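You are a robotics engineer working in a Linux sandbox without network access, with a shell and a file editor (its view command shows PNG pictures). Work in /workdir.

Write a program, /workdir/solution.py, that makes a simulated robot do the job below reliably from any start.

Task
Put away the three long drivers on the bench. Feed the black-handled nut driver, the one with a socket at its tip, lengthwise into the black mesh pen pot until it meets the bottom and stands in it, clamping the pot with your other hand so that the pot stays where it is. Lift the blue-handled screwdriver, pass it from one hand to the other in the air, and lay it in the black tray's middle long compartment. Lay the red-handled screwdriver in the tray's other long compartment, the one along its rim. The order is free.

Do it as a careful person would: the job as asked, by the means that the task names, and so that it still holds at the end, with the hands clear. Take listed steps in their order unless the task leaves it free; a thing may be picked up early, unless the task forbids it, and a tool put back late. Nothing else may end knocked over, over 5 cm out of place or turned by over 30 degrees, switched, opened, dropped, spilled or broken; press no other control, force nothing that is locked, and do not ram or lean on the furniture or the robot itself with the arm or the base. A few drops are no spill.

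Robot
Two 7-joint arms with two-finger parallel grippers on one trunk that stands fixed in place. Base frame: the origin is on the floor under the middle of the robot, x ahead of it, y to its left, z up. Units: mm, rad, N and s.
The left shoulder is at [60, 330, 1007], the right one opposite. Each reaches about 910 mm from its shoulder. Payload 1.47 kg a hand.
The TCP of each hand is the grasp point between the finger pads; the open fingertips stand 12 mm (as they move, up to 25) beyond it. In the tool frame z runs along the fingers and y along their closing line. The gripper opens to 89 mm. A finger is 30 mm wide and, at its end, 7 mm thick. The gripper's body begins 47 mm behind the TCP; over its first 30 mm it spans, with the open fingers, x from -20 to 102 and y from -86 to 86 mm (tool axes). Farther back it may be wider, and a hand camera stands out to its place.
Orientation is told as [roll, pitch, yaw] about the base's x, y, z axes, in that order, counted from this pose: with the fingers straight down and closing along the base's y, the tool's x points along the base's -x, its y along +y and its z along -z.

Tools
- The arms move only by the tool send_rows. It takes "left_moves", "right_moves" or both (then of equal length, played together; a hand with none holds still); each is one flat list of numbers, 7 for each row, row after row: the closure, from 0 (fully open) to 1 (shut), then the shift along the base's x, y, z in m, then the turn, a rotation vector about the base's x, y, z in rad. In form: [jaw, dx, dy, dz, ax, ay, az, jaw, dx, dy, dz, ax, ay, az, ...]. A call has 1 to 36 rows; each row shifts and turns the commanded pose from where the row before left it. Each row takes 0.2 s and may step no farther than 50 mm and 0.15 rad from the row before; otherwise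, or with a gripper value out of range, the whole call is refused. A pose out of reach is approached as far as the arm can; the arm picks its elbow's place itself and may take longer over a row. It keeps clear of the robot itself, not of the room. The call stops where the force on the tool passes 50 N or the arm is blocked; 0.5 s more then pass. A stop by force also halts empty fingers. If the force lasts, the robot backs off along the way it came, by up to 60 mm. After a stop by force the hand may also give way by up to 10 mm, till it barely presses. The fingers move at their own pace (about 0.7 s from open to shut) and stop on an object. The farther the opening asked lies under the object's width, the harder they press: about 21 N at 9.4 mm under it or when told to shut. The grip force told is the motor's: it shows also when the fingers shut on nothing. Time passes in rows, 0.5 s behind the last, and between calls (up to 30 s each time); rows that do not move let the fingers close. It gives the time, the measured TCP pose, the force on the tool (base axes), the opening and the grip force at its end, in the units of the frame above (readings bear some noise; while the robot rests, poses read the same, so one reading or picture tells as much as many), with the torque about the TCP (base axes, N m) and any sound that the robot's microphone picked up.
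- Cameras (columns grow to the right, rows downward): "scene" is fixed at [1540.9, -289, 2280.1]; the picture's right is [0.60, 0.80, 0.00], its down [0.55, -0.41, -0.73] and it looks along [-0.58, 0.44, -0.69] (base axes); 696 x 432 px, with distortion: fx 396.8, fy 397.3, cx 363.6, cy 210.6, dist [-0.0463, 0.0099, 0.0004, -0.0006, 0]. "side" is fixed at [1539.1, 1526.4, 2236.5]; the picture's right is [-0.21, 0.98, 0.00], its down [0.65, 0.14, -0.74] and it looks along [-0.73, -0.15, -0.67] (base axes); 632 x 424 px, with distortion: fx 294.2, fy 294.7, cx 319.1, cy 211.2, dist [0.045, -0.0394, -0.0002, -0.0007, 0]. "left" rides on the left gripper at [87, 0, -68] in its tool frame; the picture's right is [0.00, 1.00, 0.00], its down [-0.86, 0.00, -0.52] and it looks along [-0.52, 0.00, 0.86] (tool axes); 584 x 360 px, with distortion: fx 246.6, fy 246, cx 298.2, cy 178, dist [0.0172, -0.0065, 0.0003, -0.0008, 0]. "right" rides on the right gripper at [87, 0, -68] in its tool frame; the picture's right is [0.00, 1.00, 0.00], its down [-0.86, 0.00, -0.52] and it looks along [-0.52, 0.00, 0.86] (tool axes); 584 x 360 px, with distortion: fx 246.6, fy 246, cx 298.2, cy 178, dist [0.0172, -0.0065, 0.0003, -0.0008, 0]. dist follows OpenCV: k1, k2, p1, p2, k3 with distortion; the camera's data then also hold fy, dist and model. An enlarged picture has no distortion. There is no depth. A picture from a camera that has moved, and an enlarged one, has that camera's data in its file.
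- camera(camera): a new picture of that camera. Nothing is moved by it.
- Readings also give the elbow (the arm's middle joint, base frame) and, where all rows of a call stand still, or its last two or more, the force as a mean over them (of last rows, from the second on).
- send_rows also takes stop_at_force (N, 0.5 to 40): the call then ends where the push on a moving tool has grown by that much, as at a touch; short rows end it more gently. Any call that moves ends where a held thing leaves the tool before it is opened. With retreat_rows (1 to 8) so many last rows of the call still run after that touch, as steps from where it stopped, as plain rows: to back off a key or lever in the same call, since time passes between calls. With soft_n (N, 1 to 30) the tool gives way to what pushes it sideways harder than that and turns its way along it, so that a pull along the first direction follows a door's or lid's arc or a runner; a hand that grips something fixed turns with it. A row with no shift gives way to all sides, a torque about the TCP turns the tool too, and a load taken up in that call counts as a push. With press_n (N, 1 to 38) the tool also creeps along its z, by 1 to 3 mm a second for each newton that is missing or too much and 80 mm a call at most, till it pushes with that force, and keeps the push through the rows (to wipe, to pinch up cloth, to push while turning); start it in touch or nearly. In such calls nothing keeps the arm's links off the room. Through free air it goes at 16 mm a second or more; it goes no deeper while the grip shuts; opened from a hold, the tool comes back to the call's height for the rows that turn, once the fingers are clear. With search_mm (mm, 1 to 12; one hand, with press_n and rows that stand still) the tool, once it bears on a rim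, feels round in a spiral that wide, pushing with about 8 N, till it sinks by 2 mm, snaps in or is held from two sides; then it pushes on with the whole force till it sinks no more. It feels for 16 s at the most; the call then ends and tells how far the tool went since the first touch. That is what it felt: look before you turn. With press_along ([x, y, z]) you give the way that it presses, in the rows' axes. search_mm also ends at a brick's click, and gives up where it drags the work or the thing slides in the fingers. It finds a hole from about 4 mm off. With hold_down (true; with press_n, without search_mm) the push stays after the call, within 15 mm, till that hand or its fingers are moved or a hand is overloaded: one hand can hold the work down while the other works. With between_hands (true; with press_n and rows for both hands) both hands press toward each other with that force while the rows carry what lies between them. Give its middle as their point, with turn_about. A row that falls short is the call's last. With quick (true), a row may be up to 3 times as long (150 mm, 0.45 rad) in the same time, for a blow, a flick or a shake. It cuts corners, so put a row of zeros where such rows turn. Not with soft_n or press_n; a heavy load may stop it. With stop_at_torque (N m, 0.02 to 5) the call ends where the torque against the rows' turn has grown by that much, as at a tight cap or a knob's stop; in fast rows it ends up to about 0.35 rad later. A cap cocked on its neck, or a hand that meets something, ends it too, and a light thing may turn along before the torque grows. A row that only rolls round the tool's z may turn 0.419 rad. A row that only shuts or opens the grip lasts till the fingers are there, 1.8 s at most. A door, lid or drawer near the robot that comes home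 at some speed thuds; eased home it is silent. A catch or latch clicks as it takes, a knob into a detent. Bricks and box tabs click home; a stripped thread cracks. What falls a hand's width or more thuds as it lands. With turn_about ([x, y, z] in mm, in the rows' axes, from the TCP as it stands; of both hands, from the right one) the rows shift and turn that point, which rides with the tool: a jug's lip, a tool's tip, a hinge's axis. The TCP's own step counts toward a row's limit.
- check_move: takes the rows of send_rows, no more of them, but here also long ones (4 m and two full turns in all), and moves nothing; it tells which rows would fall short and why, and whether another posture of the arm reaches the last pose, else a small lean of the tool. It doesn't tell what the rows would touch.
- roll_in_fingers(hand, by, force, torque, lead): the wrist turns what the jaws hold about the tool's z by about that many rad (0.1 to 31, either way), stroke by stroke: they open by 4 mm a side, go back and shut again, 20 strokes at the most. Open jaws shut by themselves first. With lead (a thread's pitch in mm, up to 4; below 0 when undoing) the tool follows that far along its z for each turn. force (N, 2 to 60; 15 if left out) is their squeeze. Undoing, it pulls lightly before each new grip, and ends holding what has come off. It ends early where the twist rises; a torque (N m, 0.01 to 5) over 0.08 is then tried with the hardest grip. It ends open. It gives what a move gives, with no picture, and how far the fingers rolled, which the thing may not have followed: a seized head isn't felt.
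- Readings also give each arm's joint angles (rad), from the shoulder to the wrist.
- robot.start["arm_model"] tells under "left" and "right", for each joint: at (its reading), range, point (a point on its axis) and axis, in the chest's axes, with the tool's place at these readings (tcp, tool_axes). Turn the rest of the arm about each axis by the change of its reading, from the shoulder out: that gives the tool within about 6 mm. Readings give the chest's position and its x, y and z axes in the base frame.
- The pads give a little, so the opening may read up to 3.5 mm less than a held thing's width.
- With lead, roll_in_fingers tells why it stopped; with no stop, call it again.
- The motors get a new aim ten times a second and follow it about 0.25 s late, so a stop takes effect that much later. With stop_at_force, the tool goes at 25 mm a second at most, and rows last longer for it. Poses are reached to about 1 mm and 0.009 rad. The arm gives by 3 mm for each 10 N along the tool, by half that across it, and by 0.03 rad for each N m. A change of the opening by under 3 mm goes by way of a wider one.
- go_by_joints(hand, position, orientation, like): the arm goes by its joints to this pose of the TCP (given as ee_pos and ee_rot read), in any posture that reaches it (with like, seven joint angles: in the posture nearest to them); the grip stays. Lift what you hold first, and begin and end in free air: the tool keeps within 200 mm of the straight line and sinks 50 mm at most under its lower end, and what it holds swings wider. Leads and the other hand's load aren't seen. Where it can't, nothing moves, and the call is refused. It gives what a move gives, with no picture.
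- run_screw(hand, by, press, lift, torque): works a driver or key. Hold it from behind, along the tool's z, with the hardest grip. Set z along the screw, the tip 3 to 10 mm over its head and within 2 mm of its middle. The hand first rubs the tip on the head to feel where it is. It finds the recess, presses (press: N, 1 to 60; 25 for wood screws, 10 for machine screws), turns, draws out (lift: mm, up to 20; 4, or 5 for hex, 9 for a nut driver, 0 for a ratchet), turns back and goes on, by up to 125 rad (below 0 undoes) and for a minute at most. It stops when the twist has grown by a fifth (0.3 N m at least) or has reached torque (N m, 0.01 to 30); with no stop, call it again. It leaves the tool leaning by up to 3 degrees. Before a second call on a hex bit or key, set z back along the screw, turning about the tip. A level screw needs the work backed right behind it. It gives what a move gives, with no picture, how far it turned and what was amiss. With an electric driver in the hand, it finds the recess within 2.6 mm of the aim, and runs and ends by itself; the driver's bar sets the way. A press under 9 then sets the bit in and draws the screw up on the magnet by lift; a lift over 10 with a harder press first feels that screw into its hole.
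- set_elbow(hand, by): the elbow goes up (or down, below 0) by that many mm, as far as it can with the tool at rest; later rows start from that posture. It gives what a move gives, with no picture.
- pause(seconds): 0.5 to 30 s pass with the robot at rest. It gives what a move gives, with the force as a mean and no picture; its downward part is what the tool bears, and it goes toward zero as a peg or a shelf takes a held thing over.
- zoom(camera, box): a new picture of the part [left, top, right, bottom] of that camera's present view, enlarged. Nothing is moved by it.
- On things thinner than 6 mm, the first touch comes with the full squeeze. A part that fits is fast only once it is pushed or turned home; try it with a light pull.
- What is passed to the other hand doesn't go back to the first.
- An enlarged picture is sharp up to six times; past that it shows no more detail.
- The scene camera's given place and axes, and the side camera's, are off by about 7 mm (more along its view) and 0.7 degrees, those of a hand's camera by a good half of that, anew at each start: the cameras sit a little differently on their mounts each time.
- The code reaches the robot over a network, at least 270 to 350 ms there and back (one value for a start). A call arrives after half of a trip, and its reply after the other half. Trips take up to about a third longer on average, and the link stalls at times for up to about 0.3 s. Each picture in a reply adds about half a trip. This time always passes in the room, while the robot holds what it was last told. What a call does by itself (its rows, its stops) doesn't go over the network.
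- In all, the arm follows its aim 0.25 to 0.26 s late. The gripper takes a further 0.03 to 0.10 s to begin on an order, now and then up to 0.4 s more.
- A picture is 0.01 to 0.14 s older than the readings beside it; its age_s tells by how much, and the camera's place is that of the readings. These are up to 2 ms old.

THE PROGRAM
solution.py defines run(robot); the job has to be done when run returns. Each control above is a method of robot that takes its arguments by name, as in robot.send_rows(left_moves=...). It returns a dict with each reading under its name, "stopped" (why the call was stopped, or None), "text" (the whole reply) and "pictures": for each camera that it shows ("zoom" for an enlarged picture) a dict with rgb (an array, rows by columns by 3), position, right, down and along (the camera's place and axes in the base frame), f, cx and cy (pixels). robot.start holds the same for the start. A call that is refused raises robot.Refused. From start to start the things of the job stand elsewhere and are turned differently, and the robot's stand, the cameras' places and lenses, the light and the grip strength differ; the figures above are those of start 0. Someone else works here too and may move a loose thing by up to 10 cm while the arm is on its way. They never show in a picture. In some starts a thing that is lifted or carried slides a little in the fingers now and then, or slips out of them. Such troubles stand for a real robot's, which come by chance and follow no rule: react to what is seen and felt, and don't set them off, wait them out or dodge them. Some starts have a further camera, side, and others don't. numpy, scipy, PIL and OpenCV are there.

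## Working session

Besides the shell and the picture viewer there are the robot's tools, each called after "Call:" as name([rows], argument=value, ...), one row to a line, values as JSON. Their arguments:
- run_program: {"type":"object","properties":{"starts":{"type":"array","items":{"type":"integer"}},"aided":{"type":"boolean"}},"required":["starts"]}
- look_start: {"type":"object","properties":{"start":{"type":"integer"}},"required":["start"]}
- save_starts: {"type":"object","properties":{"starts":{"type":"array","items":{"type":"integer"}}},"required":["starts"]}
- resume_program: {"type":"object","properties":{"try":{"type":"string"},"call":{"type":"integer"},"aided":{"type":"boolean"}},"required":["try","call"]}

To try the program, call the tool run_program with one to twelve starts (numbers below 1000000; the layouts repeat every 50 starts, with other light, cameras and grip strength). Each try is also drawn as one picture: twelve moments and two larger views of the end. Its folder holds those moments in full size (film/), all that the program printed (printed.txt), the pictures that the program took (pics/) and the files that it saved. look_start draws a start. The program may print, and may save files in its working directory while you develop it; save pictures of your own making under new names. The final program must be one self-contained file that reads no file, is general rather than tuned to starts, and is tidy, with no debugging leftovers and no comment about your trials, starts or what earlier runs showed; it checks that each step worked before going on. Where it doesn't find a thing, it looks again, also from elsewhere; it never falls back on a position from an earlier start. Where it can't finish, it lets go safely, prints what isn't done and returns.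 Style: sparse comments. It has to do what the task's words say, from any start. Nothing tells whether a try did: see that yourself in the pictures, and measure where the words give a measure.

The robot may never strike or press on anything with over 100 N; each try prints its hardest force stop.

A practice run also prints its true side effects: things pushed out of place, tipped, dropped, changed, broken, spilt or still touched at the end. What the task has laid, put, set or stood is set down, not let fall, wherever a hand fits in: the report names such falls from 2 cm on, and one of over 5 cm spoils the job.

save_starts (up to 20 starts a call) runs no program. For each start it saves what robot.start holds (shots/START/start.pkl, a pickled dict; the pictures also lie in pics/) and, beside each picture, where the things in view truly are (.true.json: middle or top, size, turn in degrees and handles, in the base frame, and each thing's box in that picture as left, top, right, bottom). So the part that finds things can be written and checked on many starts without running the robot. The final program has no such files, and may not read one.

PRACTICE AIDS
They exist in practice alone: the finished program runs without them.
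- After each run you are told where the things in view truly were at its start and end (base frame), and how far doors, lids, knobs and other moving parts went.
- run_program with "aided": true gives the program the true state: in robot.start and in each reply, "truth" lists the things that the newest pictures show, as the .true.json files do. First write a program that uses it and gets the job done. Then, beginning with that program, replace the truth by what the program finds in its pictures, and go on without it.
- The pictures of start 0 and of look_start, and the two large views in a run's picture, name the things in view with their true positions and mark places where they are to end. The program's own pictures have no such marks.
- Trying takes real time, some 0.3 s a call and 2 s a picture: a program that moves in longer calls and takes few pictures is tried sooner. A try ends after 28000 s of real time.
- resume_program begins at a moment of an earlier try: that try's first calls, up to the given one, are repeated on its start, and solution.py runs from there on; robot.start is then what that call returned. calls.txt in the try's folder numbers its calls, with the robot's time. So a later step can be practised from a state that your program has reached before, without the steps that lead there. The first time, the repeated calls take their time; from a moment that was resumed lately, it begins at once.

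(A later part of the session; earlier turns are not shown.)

```bash
cd /workdir; cat src/a_head.py src/c_arms.py
```

```text
"""Puts the two screwdrivers into the tray and the nut driver into the pen pot. Units: mm, rad, N."""
from contextlib import suppress
from itertools import islice, product

import cv2
import numpy as np
from scipy.linalg import null_space
from scipy.spatial.distance import cdist
from scipy.spatial.transform import Rotation

X, Y, Z = np.eye(3)
HANDS = ("left", "right")
OTHER = {"left": "right", "right": "left"}
SIDE = {"left": 1, "right": -1}
FINGERS_DOWN = np.diag([-1.0, 1.0, -1.0])
FULL_OPEN = 88.9
BENCH_GUESS = 750.0


class Failed(Exception):
    """A step did not work. It is tried again; cost is how much patience that takes."""
    cost = 2


class Refused(Failed):
    """The robot did not take a call."""


class Slipped(Failed):
    """A driver has left the fingers."""
    cost = 1


class NoWay(Failed):
    """A thing was not found, or no grip for it."""
    cost = 6


class Lost(Failed):
    """A thing is not where it was last seen."""

    def __init__(self, thing):
        super().__init__(f"the {thing.name} is not where it was")
        self.thing = thing


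def unit(v):
    return v / np.maximum(np.linalg.norm(v, axis=-1, keepdims=True), 1e-9)


def across(v, axis):
    """The direction of v's part at right angles to axis."""
    return unit(v - np.sum(v * axis, -1, keepdims=True) * axis)


def turn(axis, degrees):
    return Rotation.from_rotvec(np.radians(degrees) * axis).as_matrix()


def heading(angle):
    return np.stack([np.cos(angle), np.sin(angle), np.zeros_like(angle)], -1)


def ramp(value, low, high):
    return np.clip((value - low) / (high - low), 0, 1)


def mean_where(values, where, empty=0.0):
    count = where.sum(-1)
    return np.where(count > 0, (values * where).sum(-1) / np.maximum(count, 1), empty)


def fingertip(width):
    """How far the fingertips stand beyond the TCP at this opening."""
    return np.sqrt(55.0 ** 2 - (width / 2 - 8.5) ** 2) - 29.8


class Pose:
    def __init__(self, p, R):
        self.p, self.R = np.asarray(p, float), np.asarray(R, float)

    def apply(self, points):
        return points @ self.R.T + self.p

    def local(self, points):
        return (points - self.p) @ self.R

    def shifted(self, by):
        return Pose(self.p + by, self.R)

    def back(self, by):
        return self.shifted(-by * self.R[:, 2])

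    def turned(self, R, about):
        return Pose(about + R @ (self.p - about), R @ self.R)


# ---------------------------------------------------------------- arms

def hand_spheres(width):
    """Spheres (x, y, z, radius) that stand for the gripper, its camera and the wrist, in the tool frame."""
    tip, half = fingertip(width), width / 2
    joint = np.array([half + 9, tip - 46])
    knuckle = np.array([39 + 0.385 * width, -45 - 25 * (width / FULL_OPEN) ** 2.5])
    finger = ([(x, half + 3.4, tip - 3.4, 3.4) for x in (-12, -4, 4, 12)]
              + [(x, half + r, tip - z, r) for x, r in ((-11, 4), (0, 7.3), (11, 4)) for z in (17, 25, 33)]
              + [(-7, *joint, 9), (7, *joint, 9), (0, *(joint + knuckle) / 2, 12), (0, *knuckle, 14),
                 (0, 36, -72, 22), (0, 14, -72, 26), (0, 20, -105, 32), (0, 12, -140, 38)])
    rest = [(0, 0, -180, 42), (0, 0, -215, 45), (88, 0, -81, 21), (62, 0, -102, 15), (-40, 0, -100, 24)]
    return np.r_[finger, np.array(finger) * [1, -1, 1, 1], rest]


def placed(spheres, p, R):
    """The spheres at one or many poses."""
    middles = spheres[:, :3] @ np.swapaxes(R, -1, -2) + p[..., None, :]
    return np.concatenate([middles, np.broadcast_to(spheres[:, 3:], middles.shape[:-1] + (1,))], -1)


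def bottom(spheres):
    return (spheres[..., 2] - spheres[..., 3]).min(-1)


def stacked(poses):
    return np.array([pose.p for pose in poses]), np.array([pose.R for pose in poses])


def pointing(z, x):
    """The tool's axes with the fingers along z and the camera on the side of x."""
    z = unit(z)
    x = across(x, z)
    return np.c_[x, np.cross(z, x), z]


class Arm:
    """Kinematics for batches of joint angles."""
    EASY = np.array([0.0, 0.3, 0.0, 1.2, 0.0, 1.0, 0.0])
    PULL = np.array([0.12, 0.12, 0.4, 0.12, 0.12, 0.12, 0.04])
    SEEDS = np.array([[0, 0.3, 0, 1.2, 0, 1, roll] for roll in (-2, 0, 2)]
                     + [[0, 0.4, 0, 1.8, 1.5, 1.2, roll] for roll in (-2, 0, 2)])

    def __init__(self, start, hand):
        model, chest = start["arm_model"][hand], Pose(start["chest position"], np.transpose(start["chest axes"]))
        self.zero, (self.low, self.high) = np.array(model["at"]), np.transpose(model["range"])
        self.points, self.axes = chest.apply(np.array(model["point"])), unit(np.array(model["axis"]) @ chest.R.T)
        self.tcp = chest.apply(np.array(model["tcp"]))
        self.tool = Rotation.from_matrix(chest.R @ np.transpose(model["tool_axes"])).as_matrix()
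        self.cross = np.array([np.cross(np.eye(3), axis) for axis in self.axes])

    def forward(self, q):
        R, shift, points, axes = np.eye(3)[None], np.zeros((len(q), 3)), [], []
        for angle, point, axis, K in zip((q - self.zero).T[..., None, None], self.points, self.axes, self.cross):
            points.append(R @ point + shift)
            R = R @ (np.eye(3) + np.sin(angle) * K + (1 - np.cos(angle)) * (K @ K))
            axes.append(R @ axis)
            shift = points[-1] - R @ point
        return R @ self.tcp + shift, R @ self.tool, np.stack(points, 1), np.stack(axes, 1)

    def solve(self, p, R, q, rounds=36):
        """Joint angles near q for the poses, and what each posture costs (infinite if it falls short)."""
        for left in range(rounds, -1, -1):
            tcp, tool, points, axes = self.forward(q)
            error = np.c_[(p - tcp) / 300, Rotation.from_matrix(R @ tool.swapaxes(1, 2)).as_rotvec()]
            if not left:
                return q, np.where(np.abs(error).max(1) < 0.004, self.strain(q), np.inf)
            J = np.concatenate([np.cross(axes, tcp[:, None] - points) / 300, axes], 2).swapaxes(1, 2)
            drift = self.PULL * (self.EASY - q) + np.clip(q, self.low + 0.5, self.high - 0.5) - q
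            drift = drift[..., None] * (left > 6)
            gains = np.linalg.solve(J @ J.swapaxes(1, 2) + 1e-3 * np.eye(6), error[..., None] - J @ drift)
            step = (J.swapaxes(1, 2) @ gains + drift)[..., 0]
            step *= 0.4 / np.maximum(np.abs(step).max(1, keepdims=True), 0.4)
            q = np.clip(q + step, self.low + 0.05, self.high - 0.05)

    def strain(self, q):
        """Grows near a joint's stop, with the arm stretched, the wrist straight or the elbow swung out."""
        room = np.minimum(q - self.low, self.high - q)
        return (3 * (ramp(room, 0.45, 0) ** 2).sum(1) + 3 * ramp(q[:, 3], 2.2, 2.75) ** 2
                + 3 * ramp(q[:, 5], 0.5, 0) + 0.5 * q[:, 2] ** 2 + 2 * ramp(np.abs(q[:, 0]), 1.2, 2.0))

    def spheres(self, q, tool_spheres):
        """Spheres on the links from the elbow on, and those that ride on the tool."""
        tcp, tool, points, _ = self.forward(q)
        elbow, wrist = points[:, 3:4], points[:, 5:6]
        links = elbow + np.linspace(0, 1, 7)[:, None] * (wrist - elbow)
        radii = np.broadcast_to(np.linspace(70, 55, 7)[:, None], (len(q), 7, 1))
        return np.concatenate([np.concatenate([links, radii], 2), placed(tool_spheres, tcp, tool)], 1)


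class Rig:
    """The robot: its readings, plain moves and pictures. watch is called after each move."""

    def __init__(self, robot, watch):
        self.robot, self.now, self.watch = robot, robot.start, watch
        self.arms = {hand: Arm(robot.start, hand) for hand in HANDS}
        self.jaw = {hand: max(0.0, 1 - self.width(hand) / FULL_OPEN) for hand in HANDS}
        self.cameras = {}

    def tool(self, hand):
        return Pose(self.now[hand + "_ee_pos"],
                    Rotation.from_euler("xyz", self.now[hand + "_ee_rot"]).as_matrix() @ FINGERS_DOWN)

    def joints(self, hand):
        return np.array(self.now[hand + "_joint angles"])

    def width(self, hand):
        return self.now[hand + "_width"]

    def call(self, control, **arguments):
        try:
            self.now = getattr(self.robot, control)(**arguments)
        except self.robot.Refused as refusal:
            raise Refused(f"{control} was refused: {refusal}") from None
        self.watch()
        return self.now["stopped"]

    def rows(self, hand, steps, **options):
        """Plays steps (shift in mm, turn in rad); returns why they were stopped, if they were."""
        rows = np.c_[np.full(len(steps), self.jaw[hand]), np.array(steps) / [1000, 1000, 1000, 1, 1, 1]]
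        return self.call("send_rows", **{hand + "_moves": rows.ravel().tolist()}, **options)

    def way_to(self, hand, goal):
        tool = self.tool(hand)
        return np.r_[goal.p - tool.p, Rotation.from_matrix(goal.R @ tool.R.T).as_rotvec()]

    def line(self, hand, goal, step=22.0):
        """Moves straight to a pose through free air, easing in and out."""
        way = self.way_to(hand, goal)
        count = int(np.clip(2 + 1.6 * max(np.linalg.norm(way[:3]) / step, np.linalg.norm(way[3:]) / 0.1), 2, 35))
        shares = np.r_[np.diff(-0.5 * np.cos(np.linspace(0, np.pi, count + 1))), 0]
        stopped = self.rows(hand, shares[:, None] * way)
        if stopped or np.linalg.norm(self.way_to(hand, goal)[:3]) > 8:
            raise Failed(f"the {hand} hand did not get there ({stopped})")

    def feel(self, hand, goal, force, slow=0.0):
        """Moves towards a pose, creeping over the last stretch; tells whether something was touched."""
        way = self.way_to(hand, goal)
        length = np.linalg.norm(way[:3])
        slow, creeping = min(slow, 0.9 * length), int(np.ceil(slow / 1.5))
        quick = int(np.clip(1 + (length - slow) / 5, 1, 35 - creeping))
        shares = [(1 - slow / length) / quick] * quick + [slow / length / max(creeping, 1)] * creeping + [0]
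        return bool(self.rows(hand, np.outer(shares, way), stop_at_force=force))

    def grip(self, hand, opening):
        self.jaw[hand] = float(np.clip(1 - opening / FULL_OPEN, 0, 1))
        self.rows(hand, np.zeros((4, 6)))
        return self.width(hand)

    def weight(self, hand):
        self.rows(hand, np.zeros((5, 6)))
        return -self.now[hand + "_mean force"][2]

    def swing(self, hand, q):
        tcp, tool = self.arms[hand].forward(q[None])[:2]
        orientation = Rotation.from_matrix(tool[0] @ FINGERS_DOWN).as_euler("xyz")
        try:
            stopped = self.call("go_by_joints", hand=hand, position=tcp[0].tolist(), orientation=orientation.tolist(),
                                like=q.tolist())
        except Refused:
            stopped = self.trace(hand, q)
        if stopped or np.linalg.norm(self.tool(hand).p - tcp[0]) > 15:
            raise Failed(f"the {hand} arm did not get there")

    def trace(self, hand, q):
        """Follows by rows the tool's way of a move by the joints."""
        here = self.joints(hand)
        for count in (12, 22, 35, 70, 140):
            shares = 0.5 - 0.5 * np.cos(np.linspace(0, np.pi, count + 1))[:, None]
            tcp, tool = self.arms[hand].forward(here + shares * (q - here))[:2]
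            steps = np.c_[np.diff(tcp, axis=0), Rotation.from_matrix(tool[1:] @ tool[:-1].swapaxes(1, 2)).as_rotvec()]
            if np.linalg.norm(steps.reshape(-1, 2, 3), axis=2).max(0) @ [1 / 45, 1 / 0.14] < 1:
                break
        for first in range(0, count, 35):
            if stopped := self.rows(hand, steps[first:first + 35]):
                return stopped
        return None

    def view(self, hand, picture=None, calibrate=False):
        picture = picture or self.robot.camera(camera=hand)["pictures"][hand]
        if hand not in self.cameras:
            self.cameras[hand] = HandCamera(picture)
        if calibrate and self.width(hand) > FULL_OPEN - 0.6:
            self.cameras[hand].calibrate(picture)
        return View(picture, self.cameras[hand], [(self.tool(h), self.width(h)) for h in HANDS])
```

```bash
cd /workdir; cat runs/022_start128/printed.txt; grep -n "does not lie still" runs/022_start128/trace.txt | head; grep -n "" runs/022_start128/trace.txt | cut -c1-170 | sed -n 1,20p; cat tr.sh; cat t_show.py
```

```text
FORCED lay [ 606. -240.  898.]
Setback: the red screwdriver has slipped out of the right hand.
FORCED lay [ 599. -242.  813.]
Setback: the red screwdriver has slipped out of the right hand.
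Setback: the red screwdriver does not lie still.
Setback: the red screwdriver does not lie still.
Setback: the red screwdriver does not lie still.
Setback: the red screwdriver does not lie still.
Setback: the red screwdriver does not lie still.
Setback: the blue screwdriver has slipped out of the left hand.
FORCED hand_over [620. 110. 920.]
Setback: the nut driver has slipped out of the left hand.
Setback: the red screwdriver does not lie still.
Setback: the red screwdriver does not lie still.
Setback: the red screwdriver does not lie still.
Setback: the red screwdriver does not lie still.
Setback: the red screwdriver is not where it was.
125:! pick(red screwdriver,{'right': 0},{89.0: 0, 33.0: 1, 55.0: 2, 124.0: 5}) Failed('the red screwdriver does not lie still')
126:! stow(red screwdriver) Failed('the red screwdriver does not lie still')
184:! pick(red screwdriver,{'right': 0},{89.0: 0, 33.0: 1, 55.0: 2, 124.0: 5}) Failed('the red screwdriver does not lie still')
185:! stow(red screwdriver) Failed('the red screwdriver does not lie still')
243:! pick(red screwdriver,{'right': 0},{89.0: 0, 33.0: 1, 55.0: 2, 124.0: 5}) Failed('the red screwdriver does not lie still')
244:! stow(red screwdriver) Failed('the red screwdriver does not lie still')
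303:! pick(red screwdriver,{'right': 0},{89.0: 0, 33.0: 1, 55.0: 2, 124.0: 5}) Failed('the red screwdriver does not lie still')
304:! stow(red screwdriver) Failed('the red screwdriver does not lie still')
363:! pick(red screwdriver,{'right': 0},{89.0: 0, 33.0: 1, 55.0: 2, 124.0: 5}) Failed('the red screwdriver does not lie still')
364:! stow(red screwdriver) Failed('the red screwdriver does not lie still')
1:> survey()
2:  1 go_b left t4 [ 426.9  230.5 1090. ] w 88.9 89.1 F [0.2, 0.6, -1.0] g 0.0 q [ 0.2 -0.6  0.1  2.3 -0.   1.1  0.3] 
3:  2 camera left
4:  3 go_b right t9 [ 426.7 -230.3 1089.9] w 88.9 89.1 F [-0.4, 0.0, -0.4] g 0.1 q [ 0.2 -0.6  0.1  2.3 -0.   1.1  0.3] 
5:  4 camera right
6:= identify(tray,[View,View,View,View]) -> True [ 555.8  -319.74  749.84    0.  ] cpu0.6
7:= identify(pen pot,[View,View,View,View]) -> True [521.21 -66.42 750.39] cpu0.3
8:= identify(blue screwdriver,[View,View,View,View]) -> True [554.81 209.65 764.9   -0.05   1.    -0.05] cpu0.4
9:= identify(red screwdriver,[View,View,View,View]) -> True [625.37  48.07 764.76  -0.99   0.12  -0.05] cpu0.3
10:= identify(nut driver,[View,View,View,View]) -> True [629.09 156.85 764.84   0.     1.    -0.04] cpu1.8
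11:= in_place(red screwdriver) -> False  cpu0.0
12:> stow(red screwdriver)
13:> pick(red screwdriver,{'right': 0},{89.0: 0, 33.0: 1, 55.0: 2, 124.0: 5})
14:= plan_pick(red screwdriver,{'right': 0},{89.0: 0, 33.0: 1, 55.0: 2, 124.0: 5}) -> [right,[89.00,-1,0,[ 0.  0. -1.],40.67],[ 0.6   0.63  0.07  1.34 -0.09  1.14  0.81]]
15:  5 go_b left t17 [ 380.1  519.  1049.3] w 88.9 89.1 F [0.1, -0.4, 0.0] g 0.0 q [-0.4 -0.4 -0.1  2.2 -0.   1.3 -0.5] 
16:  6 go_b right t20 [580.8  53.1 908.7] w 88.9 89.1 F [1.0, -0.7, 0.2] g 0.1 q [ 0.6  0.6  0.1  1.3 -0.1  1.1  0.8] 
17:  7 send right t23 [580.9  53.1 907.7] w 88.9 41.2 F [0.9, 0.7, -0.2] g 0.1 q [ 0.6  0.6  0.1  1.3 -0.1  1.1  0.8] 
18:  8 camera right
19:= follow(red screwdriver,[View]) -> 0.98 [625.85  48.68 764.16  -0.99   0.12  -0.06] cpu0.0
20:= refresh(View,[red screwdriver]) -> False  cpu0.0
#!/bin/bash
# tr.sh RUN from to : condensed trace between line numbers
f=$(ls -d runs/$1*|head -1)/trace.txt
sed -n "${2:-1},${3:-9999}p" $f | grep -v '^= refresh.*False' | sed -E 's/ q \[[^]]*\]//; s/ cpu0\.[0-4]//; s/ +/ /g; s/screwdriver/sd/g; s/the commanded pose.*//; s/the force on the tool changed.*/FORCE/; s/\[View(,View)*\]//' | cut -c1-${4:-150}
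from dev import *
ims=[];lab=[]
for arg in sys.argv[1:]:
    run,ns=arg.split(':'); P=load(run); want=[int(a) for a in ns.split(',')]
    for p in P:
        if p['n'] in want:
            nx=p['next']; pl=dict(p['info'].get('places',{})); pl.update(nx['places']); fits=[(TH[k],x) for k,x in pl.items() if k not in [d for d,_ in nx['loads'].values()]]
            fits+=[(TH[d],carried(tool(p['st'],h),x)) for h,(d,x) in nx['loads'].items()]
            ims.append(draw(p['view'],fits)); lab.append(f"{run} {p['n']} {p['hand']} {'/'.join(p['info'].get('where',[])[-1:])}")
mont(ims,'v/a.png',min(len(ims),3 if len(ims)<=12 else 4),labels=lab,scale=.85 if len(ims)<=12 else .7)
```

```bash
cd /workdir; ./tr.sh 022_start128 60 135 170
```

```text
 29 send right t69 [ 531.2 -239.4 841.4] w 88.9 6.0 F [0.0, -0.6, -0.6] g 26.7 
 30 send right t72 [ 531.3 -239.3 921.7] w 88.9 6.0 F [0.5, 0.7, -0.5] g 27.2 
 31 camera right
= check_load(right,) -> 12.74 [71.76 0. 17.14 -1. 0. -0.02]
> lay(right)
= plan_lay(right) -> [[-1,0,0,0],[ 0.15 0.05 0.04 2.18 -0.02 0.84 0.2 ]] 
 32 go_b right t74 [ 532.9 -241.9 909.4] w 88.9 6.0 F [0.2, 0.7, -0.8] g 26.9 
 33 camera right
= check_load(right,) -> 1.38 [71.48 -0. 16.45 -1. -0. -0.03]
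= plan_lay(right,[-1]) -> [[-1,0,0,0],[ 0.15 0.03 0.04 2.2 -0.02 0.83 0.21]] 
 34 send right t77 [ 527.1 -242. 828.9] w 88.9 6.0 F [-0.1, -0.1, -0.7] g 26.7 
 35 camera right
= check_load(right,) -> 3.16 [73.38 0. 14.95 -1. -0. -0.01]
 36 send right t83 [ 525.5 -241.7 823.2] w 88.9 0.0 F [0.6, -0.3, -0.2] g 22.6 
! lay(right) Slipped('the red sd has slipped out of the right hand')
! stow(red sd) Slipped('the red sd has slipped out of the right hand')
> withdraw()
 37 send right t86 [ 519.2 -241.8 933. ] w 88.9 0.0 F [-0.8, -0.4, -0.4] g 22.5 
> search(red sd)
 38 send right t88 [ 519.2 -241.9 932.7] w 88.9 88.9 F [-0.2, 0.7, -0.4] g 0.1 
 39 go_b right t90 [ 461.9 -241.6 1090. ] w 88.9 88.9 F [-0.2, 0.2, -0.2] g 0.0 
 40 camera right
= follow(nut driver,,0.66) -> 1.90 [630.94 157.27 764.93 0. 1. -0.04]
= identify(red sd,) -> False None
 41 send right t92 [ 462.3 -241.6 1089.8] w 88.9 88.9 F [0.9, 0.1, -0.2] g 0.0 
 42 go_b right t94 [ 426.8 -230.1 1089.7] w 88.9 88.9 F [-0.2, 0.4, 0.0] g 0.0 
 43 camera right
= identify(red sd,) -> True [ 596.29 -227.13 768.14 -1. -0. -0.06] cpu0.7
= in_place(red sd) -> False 
> stow(red sd)
> pick(red sd,{'right': 0},{89.0: 0, 33.0: 1, 55.0: 2, 124.0: 5})
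= plan_pick(red sd,{'right': 0},{89.0: 0, 33.0: 1, 55.0: 2, 124.0: 5}) -> [right,[124.00,-1,0,[-0. 0.12 -0.99],15.00],[ 0.11 -0. 0.03 2.23 0.15 0.84 0.03]] cpu0.5
 44 go_b right t97 [ 516.5 -245.8 911.8] w 88.9 88.9 F [0.5, 0.5, 0.1] g 0.0 
 45 send right t99 [ 516.5 -245.4 912.3] w 88.9 14.7 F [-0.6, -0.7, -1.1] g 0.0 
 46 camera right
= follow(red sd,) -> 4.87 [ 594.23 -229.73 768.04 -1. 0.07 -0.06] cpu0.5
 47 send right t103 [ 517.4 -233.5 832.2] w 88.9 14.7 F [-0.5, -0.5, -0.6] g 0.1 
 48 camera right
= follow(red sd,) -> 13.00 [ 597.07 -228.7 779.82 -1. -0.02 -0.09] cpu0.5
 49 send right t107 [ 513.2 -242.5 913. ] w 88.9 14.7 F [-0.5, -0.7, -0.6] g 0.0 
= plan_pick(red sd,{'right': 0},{89.0: 0, 33.0: 1, 55.0: 2, 124.0: 5}) -> [right,[124.00,-1,0,[-0.01 0.36 -0.93],15.00],[-0.03 -0. -0.01 2.27 0.49 0.87 -0.4 ]] cpu0.6
 50 go_b right t109 [ 514.4 -281.6 906.5] w 88.9 14.7 F [0.5, 0.0, 0.4] g 0.0 
 51 send right t110 [ 514.4 -281.7 906.4] w 88.9 14.7 F [-0.2, -0.3, 0.7] g 0.0 
 52 camera right
= follow(red sd,) -> 10.71 [ 596.2 -225.52 785.71 -0.97 -0.17 -0.16] cpu0.6
= plan_pick(red sd,{'right': 0},{89.0: 0, 33.0: 1, 55.0: 2, 124.0: 5}) -> [right,[124.00,-1,12,[ 0. 0. -1.],15.00],[ 0.15 0.13 0.04 2.03 -0. 1.03 0.03]] cpu0.6
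 53 go_b right t114 [ 532.9 -236.5 917.7] w 88.9 14.7 F [0.3, -0.2, 0.3] g 0.1 
 54 send right t116 [ 532.8 -236.5 917.7] w 88.9 14.7 F [-0.7, 0.3, 0.8] g 0.0 
 55 camera right
= follow(red sd,) -> 19.14 [ 593.13 -222.34 768. -0.99 -0.13 -0.06] cpu0.5
= plan_pick(red sd,{'right': 0},{89.0: 0, 33.0: 1, 55.0: 2, 124.0: 5}) -> [right,[124.00,-1,0,[-0.02 0.12 -0.99],15.00],[ 0.1 0. 0.03 2.22 0.16 0.87 -0.11]] cpu0.6
 56 go_b right t119 [ 515.5 -250.3 912.2] w 88.9 14.7 F [0.6, 0.1, 0.3] g 0.2 
 57 send right t120 [ 515.6 -250.3 912.1] w 88.9 14.7 F [-0.7, 0.6, 0.3] g 0.1 
 58 camera right
= follow(red sd,) -> 2.05 [ 593.4 -221.19 768.01 -0.99 -0.16 -0.06] cpu0.5
 59 send right t124 [ 519.4 -242.5 832.6] w 88.9 14.7 F [0.6, 0.3, -0.1] g 0.0 
 60 camera right
= follow(red sd,) -> 13.61 [ 596.32 -223.04 780.95 -0.98 -0.15 -0.11] cpu0.5
 61 send right t128 [ 517.6 -252.4 912.4] w 88.9 14.7 F [0.5, -0.1, -0.5] g 0.0 
! pick(red sd,{'right': 0},{89.0: 0, 33.0: 1, 55.0: 2, 124.0: 5}) Failed('the red sd does not lie still')
! stow(red sd) Failed('the red sd does not lie still')
> withdraw()
> search(red sd)
 62 send right t130 [ 517.4 -252.4 912. ] w 88.9 89.0 F [0.3, -0.7, -0.4] g 0.0 
 63 go_b right t131 [ 533.5 -223.3 1090.7] w 88.9 89.0 F [-0.5, -0.8, 0.7] g 0.1 
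 64 camera right
= identify(red sd,) -> True [ 595.76 -226.68 768.03 -1. -0.01 -0.06]
> search(nut driver)
 65 go_b right t134 [ 379.9 -520.1 1049.6] w 88.9 89.0 F [-0.2, 0.1, 0.1] g 0.1 
```

```bash
cd /workdir; cat src/b_vision.py
```

```text
# ---------------------------------------------------------------- pictures

SHADE, RED, BLUE = range(3)


def sample(image, uv):
    """Bilinear look-up at an array of pixel positions."""
    flat = np.clip(uv.reshape(-1, 2), -9, 9999).astype(np.float32)
    padded = np.zeros((len(flat) // 2048 + 1, 2048, 2), np.float32)
    padded.reshape(-1, 2)[:len(flat)] = flat
    out = cv2.remap(image, padded, None, cv2.INTER_LINEAR, borderMode=cv2.BORDER_REPLICATE)
    return out.reshape(-1, *image.shape[2:])[:len(flat)].reshape(uv.shape[:-1] + image.shape[2:])


def find_edges(image, channel, uv, normal, reach):
    """Offset and strength of the best fall in brightness of a channel along each normal."""
    steps = np.arange(-reach - 1.5, reach + 1.51, 0.5)
    rows = np.arange(len(uv))
    beside = normal[:, ::-1] * [0.8, -0.8]
    line = uv[:, None] + normal[:, None] * steps[:, None]
    profile = sum(sample(image, line + k * beside[:, None]) for k in (-1, 0, 1))[rows, :, channel] / 3
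    fall = profile[:, :-4] - profile[:, 4:]
    steps = steps[2:-2]
    score = fall * (0.3 + ramp(profile[:, :-4], 0.3, 0.6)) * (1 - 0.5 * (steps / (reach + 1)) ** 2)
    best = score[:, 1:-1].argmax(1) + 1
    a, b, c = (fall[rows, best + k] for k in (-1, 0, 1))
    return steps[best] + 0.5 * np.clip(0.5 * (a - c) / np.minimum(a - 2 * b + c, -1e-6), -1, 1), b


def robust_step(jacobian, error, weight, scale, prior, prior_error):
    """One Gauss-Newton step with Cauchy weights."""
    step = np.zeros(jacobian.shape[1])
    for _ in range(4):
        w = weight / (1 + ((error + jacobian @ step) / scale) ** 2)
        H = jacobian.T @ (jacobian * w[:, None]) + prior.T @ prior
        step = -np.linalg.solve(H, jacobian.T @ (w * error) + prior.T @ prior_error)
    return step


class HandCamera:
    """Finds how a hand camera really sits on its mount, from the outline of the open fingers."""
    ALONG = unit(np.array([-0.5173, 0.0, 0.8558]))
    MOUNT = Pose([86.6, 0.0, -67.5], np.c_[Y, np.cross(ALONG, Y), ALONG])
    # Finger edges in the tool frame (y from the pad's face): ends, outward direction, points.
    EDGES = (((15.37, 2.5, 10.43), (15.37, 5.5, 10.43), Z, 3),
             ((12.0, 0.29, 11.49), (-12.0, 0.29, 11.49), -Y, 12),
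             ((-14.41, -0.06, 9.0), (-14.41, -0.06, -14.0), -Y, 14),
             ((15.89, 6.87, 10.5), (15.89, 6.87, 1.0), Y, 8),
             ((8.08, 13.67, -6.0), (8.08, 13.76, -22.0), Y, 14))

    def __init__(self, picture):
        self.K = np.array([[picture["f"], 0, picture["cx"]],
                           [0, picture.get("fy", picture["f"]), picture["cy"]], [0, 0, 1]])
        self.maps = cv2.initUndistortRectifyMap(self.K, np.array(picture.get("dist", np.zeros(5)), float), None,
                                                self.K, picture["rgb"].shape[1::-1], cv2.CV_32FC1)
        self.offset, self.brightest = np.zeros(6), None
        rows = [np.r_[(p + Y * FULL_OPEN / 2) * flip, unit(np.subtract(b, a)) * flip, out * flip]
                for flip in ([1, 1, 1], [1, -1, 1]) for a, b, out, n in self.EDGES for p in np.linspace(a, b, n)]
        self.points, self.tangents, self.outwards = np.split(np.array(rows), 3, axis=1)

    def straighten(self, picture):
        return cv2.remap(picture["rgb"], *self.maps, cv2.INTER_CUBIC,
                         borderMode=cv2.BORDER_REPLICATE).astype(np.float32)

    @staticmethod
    def corrected(pose, offset):
        return Pose(pose.apply(offset[:3]), pose.R @ Rotation.from_rotvec(offset[3:] / 1000).as_matrix())

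    def project(self, offset, points):
        h = self.corrected(self.MOUNT, offset).local(points) @ self.K.T
        return h[:, :2] / h[:, 2:]

    def outline(self, offset):
        uv = self.project(offset, self.points)
        normal = unit(self.project(offset, self.points + self.tangents) - uv)[:, ::-1] * [1, -1]
        out = self.project(offset, self.points + self.outwards) - uv
        return uv, normal * np.sign(np.sum(out * normal, 1))[:, None]

    def calibrate(self, picture):
        grey = self.straighten(picture).mean(2)
        first = self.brightest is None
        self.brightest = grey if first else np.maximum(self.brightest, grey)
        shade = 1 - self.brightest / np.percentile(self.brightest, 85)
        normal = self.outline(np.zeros(6))[1]
        grid = np.array(list(product(np.arange(-9, 9.1, 1.5), np.arange(-9, 9.1, 1.5), np.arange(-15, 15.1, 2.5))))
        h = (self.MOUNT.local(self.points) - grid[:, None]) @ self.K.T
        uv, soft = h[..., :2] / h[..., 2:], cv2.GaussianBlur(shade, (0, 0), 1.5)
        inside = sample(soft, uv - 3 * normal)
        score = np.clip(inside - sample(soft, uv + 3 * normal), -0.3, 0.3) + np.minimum(inside - 0.65, 0)
        offset = np.r_[grid[score.sum(1).argmax()], 0, 0, 0]
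        prior = np.diag([1 / 4, 1 / 4, 1 / 7, 1 / 6, 1 / 6, 1 / 6])
        for reach in (5, 3, 2, 2):
            uv, normal = self.outline(offset)
            found, strength = find_edges(np.dstack([shade] * 3), SHADE, uv, normal, reach)
            jacobian = np.array([np.sum((self.project(offset + d, self.points) - uv) * normal, 1)
                                 for d in np.eye(6) * 0.1]).T / 0.1
            weight = ramp(strength, 0.08, 0.28) * (uv[:, 1] < len(shade) - 5) / 0.3 ** 2
            offset = offset + robust_step(jacobian, -found, weight, 0.25 * reach, prior, prior @ offset)
        self.offset = offset


def finger_boxes(width):
    """Corners of boxes that cover the fingers and their links, in the tool frame."""
    tip, half = fingertip(width), width / 2
    spans = (((-16, 16), (half, half + 7.5), (tip - 42, tip)),
             ((-10, 10), (half, half + 14), (tip - 42, tip - 10)),
             ((-15, 15), (half + 2, half + 20), (tip - 58, tip - 38)),
             ((-9, 9), (half + 10, half + 50), (tip - 70, tip - 46)))
    return [np.array(list(product(*span))) * [1, side, 1] for span in spans for side in (1, -1)]


class View:
    """A hand camera's picture with its corrected place, colour maps and the fingers masked out."""

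    def __init__(self, picture, camera, grippers):
        axes = Rotation.from_matrix(np.c_[picture["right"], picture["down"], picture["along"]]).as_matrix()
        self.pose = camera.corrected(Pose(picture["position"], axes), camera.offset)
        self.eye, self.K = self.pose.p, camera.K
        self.rgb = cv2.GaussianBlur(camera.straighten(picture), (0, 0), 0.5)
        grey = self.rgb.mean(2)
        white = np.median(self.rgb[grey >= np.percentile(grey, 75)], axis=0) + 0.5
        r, g, b = np.moveaxis(self.rgb / white, 2, 0)
        self.edges = np.dstack([1 - np.minimum(np.minimum(r, g), b), 1.3 * (r - np.maximum(g, b)), 1.6 * (b - r)])
        self.light = np.maximum(np.maximum(r, g), b)
        self.grey = ramp((self.light - np.minimum(np.minimum(r, g), b)) / (self.light + 0.08), 0.42, 0.24)
        self.colours = np.dstack([ramp(self.light, 0.62, 0.45) * self.grey,
                                  ramp((r - np.maximum(g, b)) / (r + 0.08), 0.2, 0.4),
                                  ramp((b - np.maximum(r, 0.85 * g)) / (b + 0.08), 0.13, 0.3)])
        hidden = np.ones(grey.shape, np.uint8)
        hidden[3:-3, 3:-3] = 0
        for pose, width in grippers:
            for box in finger_boxes(width):
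                corners = pose.apply(box)
                if self.pose.local(corners)[:, 2].min() > 10:
                    cv2.fillConvexPoly(hidden, cv2.convexHull(self.project(corners).round().astype(np.int32)), 1)
        self.clear = 1 - cv2.dilate(hidden, np.ones((5, 5), np.uint8)).astype(np.float32)

    def project(self, points):
        h = (points - self.eye) @ (self.pose.R @ self.K.T)
        return np.where(h[..., 2:] > 5, h[..., :2] / np.maximum(h[..., 2:], 5), -99.0)

    def sees(self, uv):
        return sample(self.clear, uv) > 0.9

    def colours_at(self, points):
        uv = self.project(points)
        return sample(self.colours, uv), self.sees(uv)

    def dark_spots(self, height, step, reach=750):
        """Grid points at this height that look dark."""
        span = np.arange(-reach, reach, step)
        grid = np.stack(np.meshgrid(span + self.eye[0], span + self.eye[1], [height]), -1).reshape(-1, 3)
        grid = grid[(grid[:, 0] > 250) & (np.linalg.norm(grid - self.eye, axis=1) < 2.3 * (self.eye[2] - height))]
        colours, seen = self.colours_at(grid)
        return grid[seen & (colours[:, SHADE] > 0.3)]


# ---------------------------------------------------------------- things

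class Thing:
    """A shape that is fitted to pictures. Its methods take a batch of states, one per row."""

    def support(self, states, view, margin):
        """How well a picture bears the states out, from 0 to 1."""
        points, _, outward, channel, valid = self.outline(states, view.eye)
        inner, outer = view.project(points - margin * outward), view.project(points + margin * outward)
        seen = valid & view.sees(inner) & view.sees(outer)
        fall = (sample(view.edges, inner) - sample(view.edges, outer))[:, np.arange(len(channel)), channel]
        return mean_where(ramp(fall, 0.03, 0.25), seen) * ramp(mean_where(seen, valid), 0.1, self.SEEN)

    def measure(self, state, view, reach):
        points, tangent, outward, channel, valid = (a[0] if a.ndim > 1 else a
                                                    for a in self.outline(state[None], view.eye))
        uv = view.project(points)
        normal = unit(view.project(points + tangent) - uv)[:, ::-1] * [1, -1]
        normal *= np.sign(np.sum((view.project(points + outward) - uv) * normal, 1))[:, None]
        found, strength = find_edges(view.edges, channel, uv, normal, reach)
        seen = valid & view.sees(uv) & view.sees(uv + normal * found[:, None])
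        return uv, normal, found, ramp(strength, 0.03, 0.15) * seen, seen

    def refine(self, state, views, prior, around=None, start=5.0):
        """Moves a state onto the edges seen; prior @ (state - around) is kept small."""
        around = state if around is None else around
        for mm in (start, start * 0.7, start * 0.5, 2.0, 1.5, 1.5):
            parts = []
            for view in views:
                reach = max(2.0, round(mm * view.K[0, 0] / np.linalg.norm(state[:3] - view.eye)))
                uv, normal, found, weight, _ = self.measure(state, view, reach)
                moved = view.project(self.outline(state + np.diag(self.NUDGE), view.eye)[0])
                jacobian = (np.sum((moved - uv) * normal, 2) / np.array(self.NUDGE)[:, None]).T
                weight = weight * (np.abs(moved - uv).max((0, 2)) < 3)
                parts.append((jacobian, -found, weight, np.full(len(uv), 0.35 * reach)))
            jacobian, error, weight, scale = (np.concatenate(p) for p in zip(*parts))
            free = self.freedoms(state)
            step = robust_step(jacobian @ free, error, weight, scale, prior @ free, prior @ (state - around))
            state = self.tidy(state + free @ step)
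        return state

    def quality(self, state, view):
        """The share of the visible outline that lies on an edge, if the colours agree too."""
        limit = 0.9 + 0.7 * view.K[0, 0] / np.linalg.norm(state[:3] - view.eye)
        uv, normal, found, weight, seen = self.measure(state, view, round(2 * limit))
        _, _, _, channel, valid = self.outline(state[None], view.eye)
        if channel.any():
            seen &= (channel != SHADE) | (sample(view.colours, uv + 3 * limit * normal)[:, SHADE] < 0.6)
        share = mean_where(ramp(weight, 0.1, 0.6) * (np.abs(found) < limit), seen)
        return float(share * ramp(mean_where(seen, valid[0]), 0.1, self.SEEN) * self.likeness(state[None], view)[0])

    def best_fit(self, guesses, view, prior, margin, keep=5, around=None):
        """Refines the most promising of many guesses; returns the best state and its quality."""
        score = np.zeros(len(guesses))
        for first in range(0, len(guesses), 5000):
            likeness = self.likeness(guesses[first:first + 5000], view)
            likely = np.flatnonzero(likeness > 0.3)
            if len(likely):
                score[first + likely] = likeness[likely] * self.support(guesses[first + likely], view, margin)
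        fits = []
        while len(fits) < keep and score.max(initial=0) > 0.1:
            guess = guesses[score.argmax()]
            score[np.linalg.norm((guesses - guess) / self.NUDGE, axis=1) < self.APART] = 0
            state = self.refine(guess, [view], prior, around, margin + 2)
            fits.append((state, self.belief(state, view)))
        return max(fits, key=lambda fit: fit[1], default=(None, 0.0))

    def belief(self, state, view):
        return self.quality(state, view)

    def in_view(self, state, view):
        points, _, _, _, valid = self.outline(state[None], view.eye)
        share = mean_where(view.sees(view.project(points)), valid)[0]
        return share > 0.7 and np.linalg.norm(state[:3] - view.eye) < 600

    def apart(self, state, other):
        """The difference between two states, as a length."""
        return np.linalg.norm((state - other) / self.NUDGE) * self.NUDGE[0]

    def freedoms(self, state):
        return np.eye(len(state))

    def tidy(self, state):
        return state


class Driver(Thing):
    """State: the middle of the handle and the direction to the tip. s runs from the handle's end."""
    MIDDLE = 52.0
    PROFILE = np.array([(0, 2.0), (1, 6.5), (3, 12.2), (6, 15.1), (10, 16.0), (15, 16.2), (30, 16.3), (50, 16.1),
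                        (58, 15.7), (66, 14.8), (74, 13.2), (80, 11.7), (86, 11.7), (92, 12.3), (96, 12.8),
                        (99, 12.2), (101.5, 10.7), (104, 4.0)])
    STATIONS = np.r_[1.5, 3, 5, 7, 10, 13, np.arange(20, 76, 5), 84, 88, 92, 95, 98, 100, 101.3, 102.2, 103]
    NUDGE, APART, SEEN = (0.1, 0.1, 0.1, 0.002, 0.002, 0.002), 150, 0.45
    PRIOR, LOOSE = np.diag([0.02, 0.02, 2.0, 1, 1, 150]), np.diag([0.02, 0.02, 0.08, 1, 1, 5])
    STANDING = np.diag([0.05, 0.05, 0.5, 8, 8, 8])

    def __init__(self, name, colour, length, handle, bands, rest):
        """bands: where the black grip begins and ends; rest: the height of the middle and the sag when it lies."""
        self.name, self.colour, self.length, self.handle, self.bands = name, colour, length, handle, bands
        self.height, self.sag = rest[0], np.radians(rest[1])

    def radius(self, s):
        return np.interp(s * (self.PROFILE[-1, 0] / self.handle), *self.PROFILE.T)

    def girth(self, s):
        """The greatest width under fingers that grip at s."""
        return 2 * self.radius(s + np.linspace(-15, 15, 7)).max()

    def lying(self, foot, way, sag=0.0):
        """The state when it rests on a level surface, or sags by so many degrees more."""
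        sag = self.sag + np.radians(sag)
        return np.concatenate([foot + self.height * Z, way * np.cos(sag) - Z * np.sin(sag)], -1)

    @staticmethod
    def upright(state):
        return state[5] < -0.7

    def point(self, state, s):
        return state[:3] + np.multiply.outer(np.subtract(s, self.MIDDLE), state[3:])

    def spheres(self, state):
        s = np.r_[np.linspace(15, 93, 8), np.linspace(110, self.length - 5, 12)]
        return np.c_[self.point(state, s), np.where(s < self.handle, self.radius(s), 6.0)]

    def freedoms(self, state):
        return null_space([np.r_[0, 0, 0, state[3:]]])

    def tidy(self, state):
        return np.r_[state[:3], unit(state[3:])]

    def frame(self, states, eye):
        middle, axis = states[:, None, :3], unit(states[:, None, 3:])
        front = across(eye - middle, axis)
        return middle - self.MIDDLE * axis, axis, front, np.cross(axis, front)

    def outline(self, states, eye):
        end, axis, front, side = self.frame(states, eye)
        s, sign = np.tile(self.STATIONS, 2)[:, None], np.repeat([1, -1], len(self.STATIONS))[:, None]
        r, slope = self.radius(s), self.radius(s + 0.5) - self.radius(s - 0.5)
        along, off = (np.sum((eye - end) * v, -1, keepdims=True) for v in (axis, front))
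        cos = (r - slope * (s - along)) / np.maximum(off, 1)
        valid = np.abs(cos[..., 0]) < 0.9
        cos = np.clip(cos, -0.9, 0.9)
        radial = cos * front + sign * np.sqrt(1 - cos ** 2) * side
        points, outward = end + s * axis + r * radial, unit(radial - slope * axis)
        tangent = np.cross(outward, unit(eye - points))
        painted = (s[:, 0] < self.bands[0]) | (s[:, 0] > self.bands[1])
        parts = [(points, tangent, outward, np.where(painted, self.colour, SHADE), valid)]
        if self.colour != SHADE:
            angle = np.radians(np.arange(-50, 51, 20))[:, None]
            radial = np.cos(angle) * front + np.sin(angle) * side
            for s, way in zip(self.bands, (1, -1)):
                points = end + s * axis + self.radius(s) * radial
                parts.append((points, np.cross(axis, radial), way * axis + 0 * radial, np.full(6, self.colour),
                              np.sum(unit(eye - points) * radial, -1) > 0.15))
        return [np.concatenate(p, axis=min(p[0].ndim - 1, 1)) for p in zip(*parts)]

    def likeness(self, states, view):
        end, axis, front, side = self.frame(states, view.eye)

        def patch(stations, lean, channel):
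            s, lean = (a.reshape(-1, 1) for a in np.meshgrid(stations, lean))
            radial = lean * side + np.sqrt(1 - lean ** 2) * front
            points = end + s * axis + self.radius(s) * radial
            normal = unit(radial - (self.radius(s + 0.5) - self.radius(s - 0.5)) * axis)
            colours, seen = view.colours_at(points)
            facing = np.sum(normal * unit(view.eye - points), -1) > 0.25
            return mean_where(colours[..., channel], seen & facing, np.nan)

        grip = ramp(np.nan_to_num(patch([24, 38, 52, 68], [-0.65, 0.65], SHADE)), 0.3, 0.8)
        if self.colour == SHADE:
            ends = [patch(s, [-0.5, 0.5], SHADE) for s in ([9, 14], [86, 96])]
        else:
            ends = [patch(s, [-0.65, 0.65], self.colour) for s in ([5, 10], [86, 96])]
        unseen = np.isnan(ends)
        ends = np.where(unseen, 0.9, ramp(np.nan_to_num(ends), 0.15, 0.6))
        return grip * ends.min(0) * ~unseen.all(0)

    def belief(self, state, view):
        """The handle's quality, lowered if no shaft sticks out of it or if it lies among clutter."""
        end, axis, _, side = (v[0] for v in self.frame(state[None], view.eye))
        s = np.linspace(self.handle + 8, self.length - 30, 16)[:, None]
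        uv = view.project(end + s * axis + np.linspace(-9, 9, 25)[:, None, None] * side)
        seen = view.sees(uv).all(0)
        shaft = 0.6
        if seen.sum() >= 3:
            profile = np.median(np.log(sample(view.light, uv[:, seen]) + 0.05), axis=1)
            shaft = ramp(np.ptp(profile - np.linspace(profile[0], profile[-1], len(profile))), 0.04, 0.16)
        s = np.linspace(-12, self.length, 30)[:, None]
        uv = view.project(end + s * axis + np.array([-1, 1])[:, None, None] * (self.radius(s) + 11) * side)
        light, seen = np.log(sample(view.light, uv) + 0.05).ravel(), view.sees(uv).ravel()
        even = np.abs(light - np.median(light[seen] if seen.any() else light)) < 0.3
        dark = sample(view.colours, uv)[..., SHADE].ravel() * (self.colour != SHADE)
        plain = ramp(mean_where(np.maximum(even * sample(view.grey, uv).ravel(), dark), seen), 0.5, 0.85)
        return self.quality(state, view) * (0.5 + 0.5 * shaft) * (0.65 + 0.35 * plain)

    def settle(self, state, views, floor):
        """Refines a state such that the driver lies on the floor or, if it is upright, stands on its tip."""
        if self.upright(state):
            reach = self.length - self.MIDDLE
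            around = np.r_[state[:2], floor + Pot.FLOOR - reach * state[5], state[3:]]
            return self.refine(state, views, np.r_[self.LOOSE, [[0, 0, 1, 0, 0, reach]]], around)
        eye = views[-1].eye
        middle = eye + (state[:3] - eye) * (floor + self.height - eye[2]) / min(state[2] - eye[2], -1)
        return self.refine(self.lying(np.r_[middle[:2], floor], across(state[3:], Z)), views, self.PRIOR)

    def find(self, view, floor, near=None, sag=None):
        spots = view.dark_spots(floor + self.height, 4)
        if near is not None:
            spots = spots[np.linalg.norm(spots[:, :2] - near[:2], axis=1) < 140]
        ways = heading(np.radians(np.arange(0, 360, 6.0)))
        ahead, behind = (view.colours_at(spots[:, None] + d * ways) for d in (39, -43))
        good = ((ahead[0][..., self.colour] > 0.3) & ahead[1]) | ((behind[0][..., self.colour] > 0.3) & behind[1])
        if self.colour == SHADE:
            flanks = [view.colours_at(spots[:, None] + d * np.cross(Z, ways))[0][..., SHADE] for d in (30, -30)]
            good &= np.minimum(*flanks) < 0.5
        spot, way = np.nonzero(good)
        guesses = self.lying(spots[spot] - self.height * Z, ways[way], sag or 0.0)
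        return self.best_fit(guesses, view, self.PRIOR if sag is None else self.LOOSE, 3.5, keep=8)

    def find_upright(self, view, floor):
        spots = view.dark_spots(floor + self.length - self.MIDDLE, 3)
        return self.best_fit(np.c_[spots, np.tile(-Z, (len(spots), 1))], view, self.STANDING, 3.5)

    def find_in_pot(self, view, pot):
        span, reach = np.arange(-100, 101, 3.5), self.length - self.MIDDLE
        ring = heading(np.radians(np.arange(0, 360, 60.0)))
        tips = pot + Pot.FLOOR * Z + np.r_[[0 * Z], 14 * ring, 28 * ring]
        ups = np.array([(x, y, np.sqrt(reach ** 2 - x * x - y * y))
                        for x, y in product(span, span) if np.hypot(x, y) < 100])
        tips, ups = np.repeat(tips, len(ups), 0), np.tile(ups, (len(tips), 1))
        through = np.linalg.norm((tips + ups * Pot.HEIGHT / ups[:, 2:] - pot)[:, :2], axis=1) < Pot.INNER
        return self.best_fit(np.c_[tips + ups, -ups / reach][through], view, self.STANDING, 3.5)


class Pot(Thing):
    """State: the middle of its foot."""
    name = "pen pot"
    RADIUS, INNER, HEIGHT, FLOOR = 40.3, 37.0, 98.0, 2.0
    NUDGE, APART, SEEN = (0.1, 0.1, 0.1), 150, 0.6
    PRIOR, LOOSE = np.diag([0.02, 0.02, 1.0]), np.diag([0.02, 0.02, 0.05])
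    height = 0.0

    def distance(self, state, points):
        out, up = np.linalg.norm(points[:, :2] - state[:2], axis=1) - self.RADIUS, points[:, 2] - state[2] - self.HEIGHT
        return np.hypot(np.maximum(out, 0), np.maximum(up, 0)) + np.minimum(np.maximum(out, up), 0)

    def outline(self, states, eye):
        foot = states[:, None]
        front = across(eye - foot + 1e-3, Z)
        off = np.sum((eye - foot) * front, -1, keepdims=True)
        edge = np.arccos(self.RADIUS / np.maximum(off, self.RADIUS))
        rim, base, wall = np.linspace(0, 1, 30)[:, None], np.linspace(-1, 1, 14)[:, None], np.ones((8, 1))
        angle = np.concatenate([edge + rim * 2 * (np.pi - edge), base * edge, wall * edge, -wall * edge], 1)
        height = np.r_[[self.HEIGHT - 1.5] * 30, [1.0] * 14, np.tile(np.linspace(12, 86, 8), 2)][:, None]
        radius = np.r_[[self.RADIUS] * 44, [self.RADIUS - 1] * 16][:, None]
        radial = np.cos(angle) * front + np.sin(angle) * np.cross(Z, front)
        tangent = np.cross(Z, radial)
        tangent[:, 44:] = Z
        valid = (np.arange(60) < 30) | (off[..., 0] > 1.3 * self.RADIUS)
        return foot + radius * radial + height * Z, tangent, radial, np.full(60, SHADE), valid

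    def likeness(self, states, view):
        ring = heading(np.radians(np.arange(0, 360, 20.0)))
        score = 1.0
        for points, low, high in ((22 * ring + self.FLOOR * Z, 0.25, 0.45), (38 * ring + 95 * Z, 0.3, 0.5)):
            uv = view.project(states[:, None] + points)
            score = score * ramp(mean_where(sample(view.edges, uv)[..., SHADE], view.sees(uv)), low, high)
            score = score * ramp(sample(view.colours, uv)[..., 1:].max(-1).mean(-1), 0.5, 0.2)
        return score

    def find(self, view, floor, near=None):
        span = np.arange(-140, 141, 2.5)
        spots = (view.dark_spots(floor, 3) if near is None else
                 np.stack(np.meshgrid(span + near[0], span + near[1], [floor]), -1).reshape(-1, 3))
        return self.best_fit(spots, view, self.PRIOR, 2.5)


class Tray(Thing):
    """State: the middle of its foot and its turn. The long compartments lie on its +y side."""
    name = "tray"
    HALF, RIM, FLOOR = np.array([150.0, 120.0]), 33.0, 4.0
    MIDDLE_LANE, RIM_LANE = 4.0, 78.0
    # Boxes as middle and half size: outer walls, long dividers, short dividers.
    WALLS = np.array([(145, 0, 17.5, 5, 120, 17.5), (-145, 0, 17.5, 5, 120, 17.5),
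                      (0, 116, 17.5, 150, 4, 17.5), (0, -116, 17.5, 150, 4, 17.5), (0, 43, 15, 140, 1.5, 15),
                      (0, -35, 15, 140, 1.5, 15), (47, -75, 15, 1.5, 40, 15), (-47, -75, 15, 1.5, 40, 15)])
    NUDGE, APART, SEEN = (0.1, 0.1, 0.1, 0.001), 250, 0.45
    PRIOR, LOOSE = np.diag([0.02, 0.02, 1.5, 1]), np.diag([0.02, 0.02, 0.05, 1])
    height = 0.0

    def pose(self, state):
        return Pose(state[:3], turn(Z, np.degrees(state[3])))

    def distance(self, state, points):
        """From the walls and dividers."""
        out = np.abs(self.pose(state).local(points)[:, None] - self.WALLS[:, :3]) - self.WALLS[:, 3:]
        return (np.linalg.norm(np.maximum(out, 0), axis=2) + np.minimum(out.max(2), 0)).min(1)

    def place(self, states, points):
        along = heading(states[:, 3])[:, None]
        return points[:, :1] * along + points[:, 1:2] * np.cross(Z, along) + points[:, 2:] * Z

    def outline(self, states, eye):
        rows = [(sign * normal, t * tangent, tangent) for normal, tangent, half in ((X, Y, 102), (Y, X, 132))
                for sign in (1, -1) for t in np.linspace(-half, half, half // 5)]
        normal, shift, tangent = (np.array(a) for a in zip(*rows))
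        points = states[:, None, :3] + self.place(states, normal * np.r_[self.HALF, 0] + shift + self.RIM * Z)
        outward = self.place(states, normal)
        sight = eye - points
        valid = np.sum(sight * outward, -1) < 0.3 * sight[..., 2]
        return points, self.place(states, tangent), outward, np.full(len(rows), SHADE), valid

    def likeness(self, states, view):
        grid = np.array(list(product(np.linspace(-130, 130, 5), np.linspace(-100, 100, 5), [self.RIM])))
        uv = view.project(states[:, None, :3] + self.place(states, grid))
        seen = view.sees(uv)
        dark = ramp(sample(view.edges, uv)[..., SHADE], 0.3, 0.5)
        return ramp(mean_where(dark, seen), 0.6, 0.85) * (seen.sum(1) >= 6)

    def profiles(self, state, view):
        """For each divider in view, the tray's axis that crosses it and the brightness along that, mm by mm."""
        for x, y, _, half_x, half_y, _ in self.WALLS[4:]:
            axis = int(half_x > half_y)
            line = [x, y, 30] + np.linspace(-0.8, 0.8, 20)[:, None] * max(half_x, half_y) * (Y, X)[axis]
            uv = view.project(self.pose(state).apply(line + np.arange(-15, 16)[:, None, None] * (X, Y)[axis]))
            seen = view.sees(uv).all(0)
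            if seen.sum() > 4:
                yield axis, np.median(np.log(sample(view.light, uv[:, seen]) + 0.05), axis=1)

    def dividers(self, state, view):
        """How plainly the dividers show where this state has them."""
        contrasts = np.array([np.ptp(profile[9:-9]) for _, profile in self.profiles(state, view)])
        return ramp(contrasts, 0.08, 0.3).sum() / max(len(contrasts), 3)

    def align(self, state, view):
        """Shifts a state onto the dividers' light top edges, which show even from close by, if they do."""
        ridges = np.zeros((2, 23))
        for axis, profile in self.profiles(state, view):
            ridges[axis] += np.maximum(profile[4:-4] - np.maximum(profile[:-8], profile[8:]), 0)
        if ridges.max(1).min() < 0.11:
            return None
        shift = ridges.argmax(1) - 11
        return np.r_[self.pose(state).apply(np.r_[shift - np.clip(shift, -2, 2), 0]), state[3]]

    def turns(self, state):
        return state, state + [0, 0, 0, np.pi]

    def belief(self, state, view):
        return self.quality(state, view) * ramp(max(self.dividers(s, view) for s in self.turns(state)), 0.1, 0.6)

    def find(self, view, floor, near=None):
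        spots = view.dark_spots(floor + self.RIM, 10) - self.RIM * Z
        turns = np.radians(np.arange(-90, 90, 5.0))
        if near is not None:
            span = np.arange(-120, 121, 10.0)
            spots = np.stack(np.meshgrid(span + near[0], span + near[1], [floor]), -1).reshape(-1, 3)
            turns = near[3] + np.radians(np.arange(-30, 31, 5.0))
        guesses = np.c_[np.repeat(spots, len(turns), 0), np.tile(turns, len(spots))]
        state, quality = self.best_fit(guesses, view, self.PRIOR, 9, keep=6)
        if state is not None and near is None:
            state = max(self.turns(state), key=lambda s: self.dividers(s, view))
        return state, quality


NUT = Driver("nut driver", SHADE, 229.0, 104.0, (15.6, 80.0), (15.2, 2.3))
FLAT = Driver("blue screwdriver", BLUE, 213.0, 104.0, (15.6, 80.2), (15.1, 2.7))
CROSS = Driver("red screwdriver", RED, 203.0, 102.0, (16.5, 77.6), (14.2, 3.3))
DRIVERS = (FLAT, CROSS, NUT)
POT, TRAY = Pot(), Tray()
```

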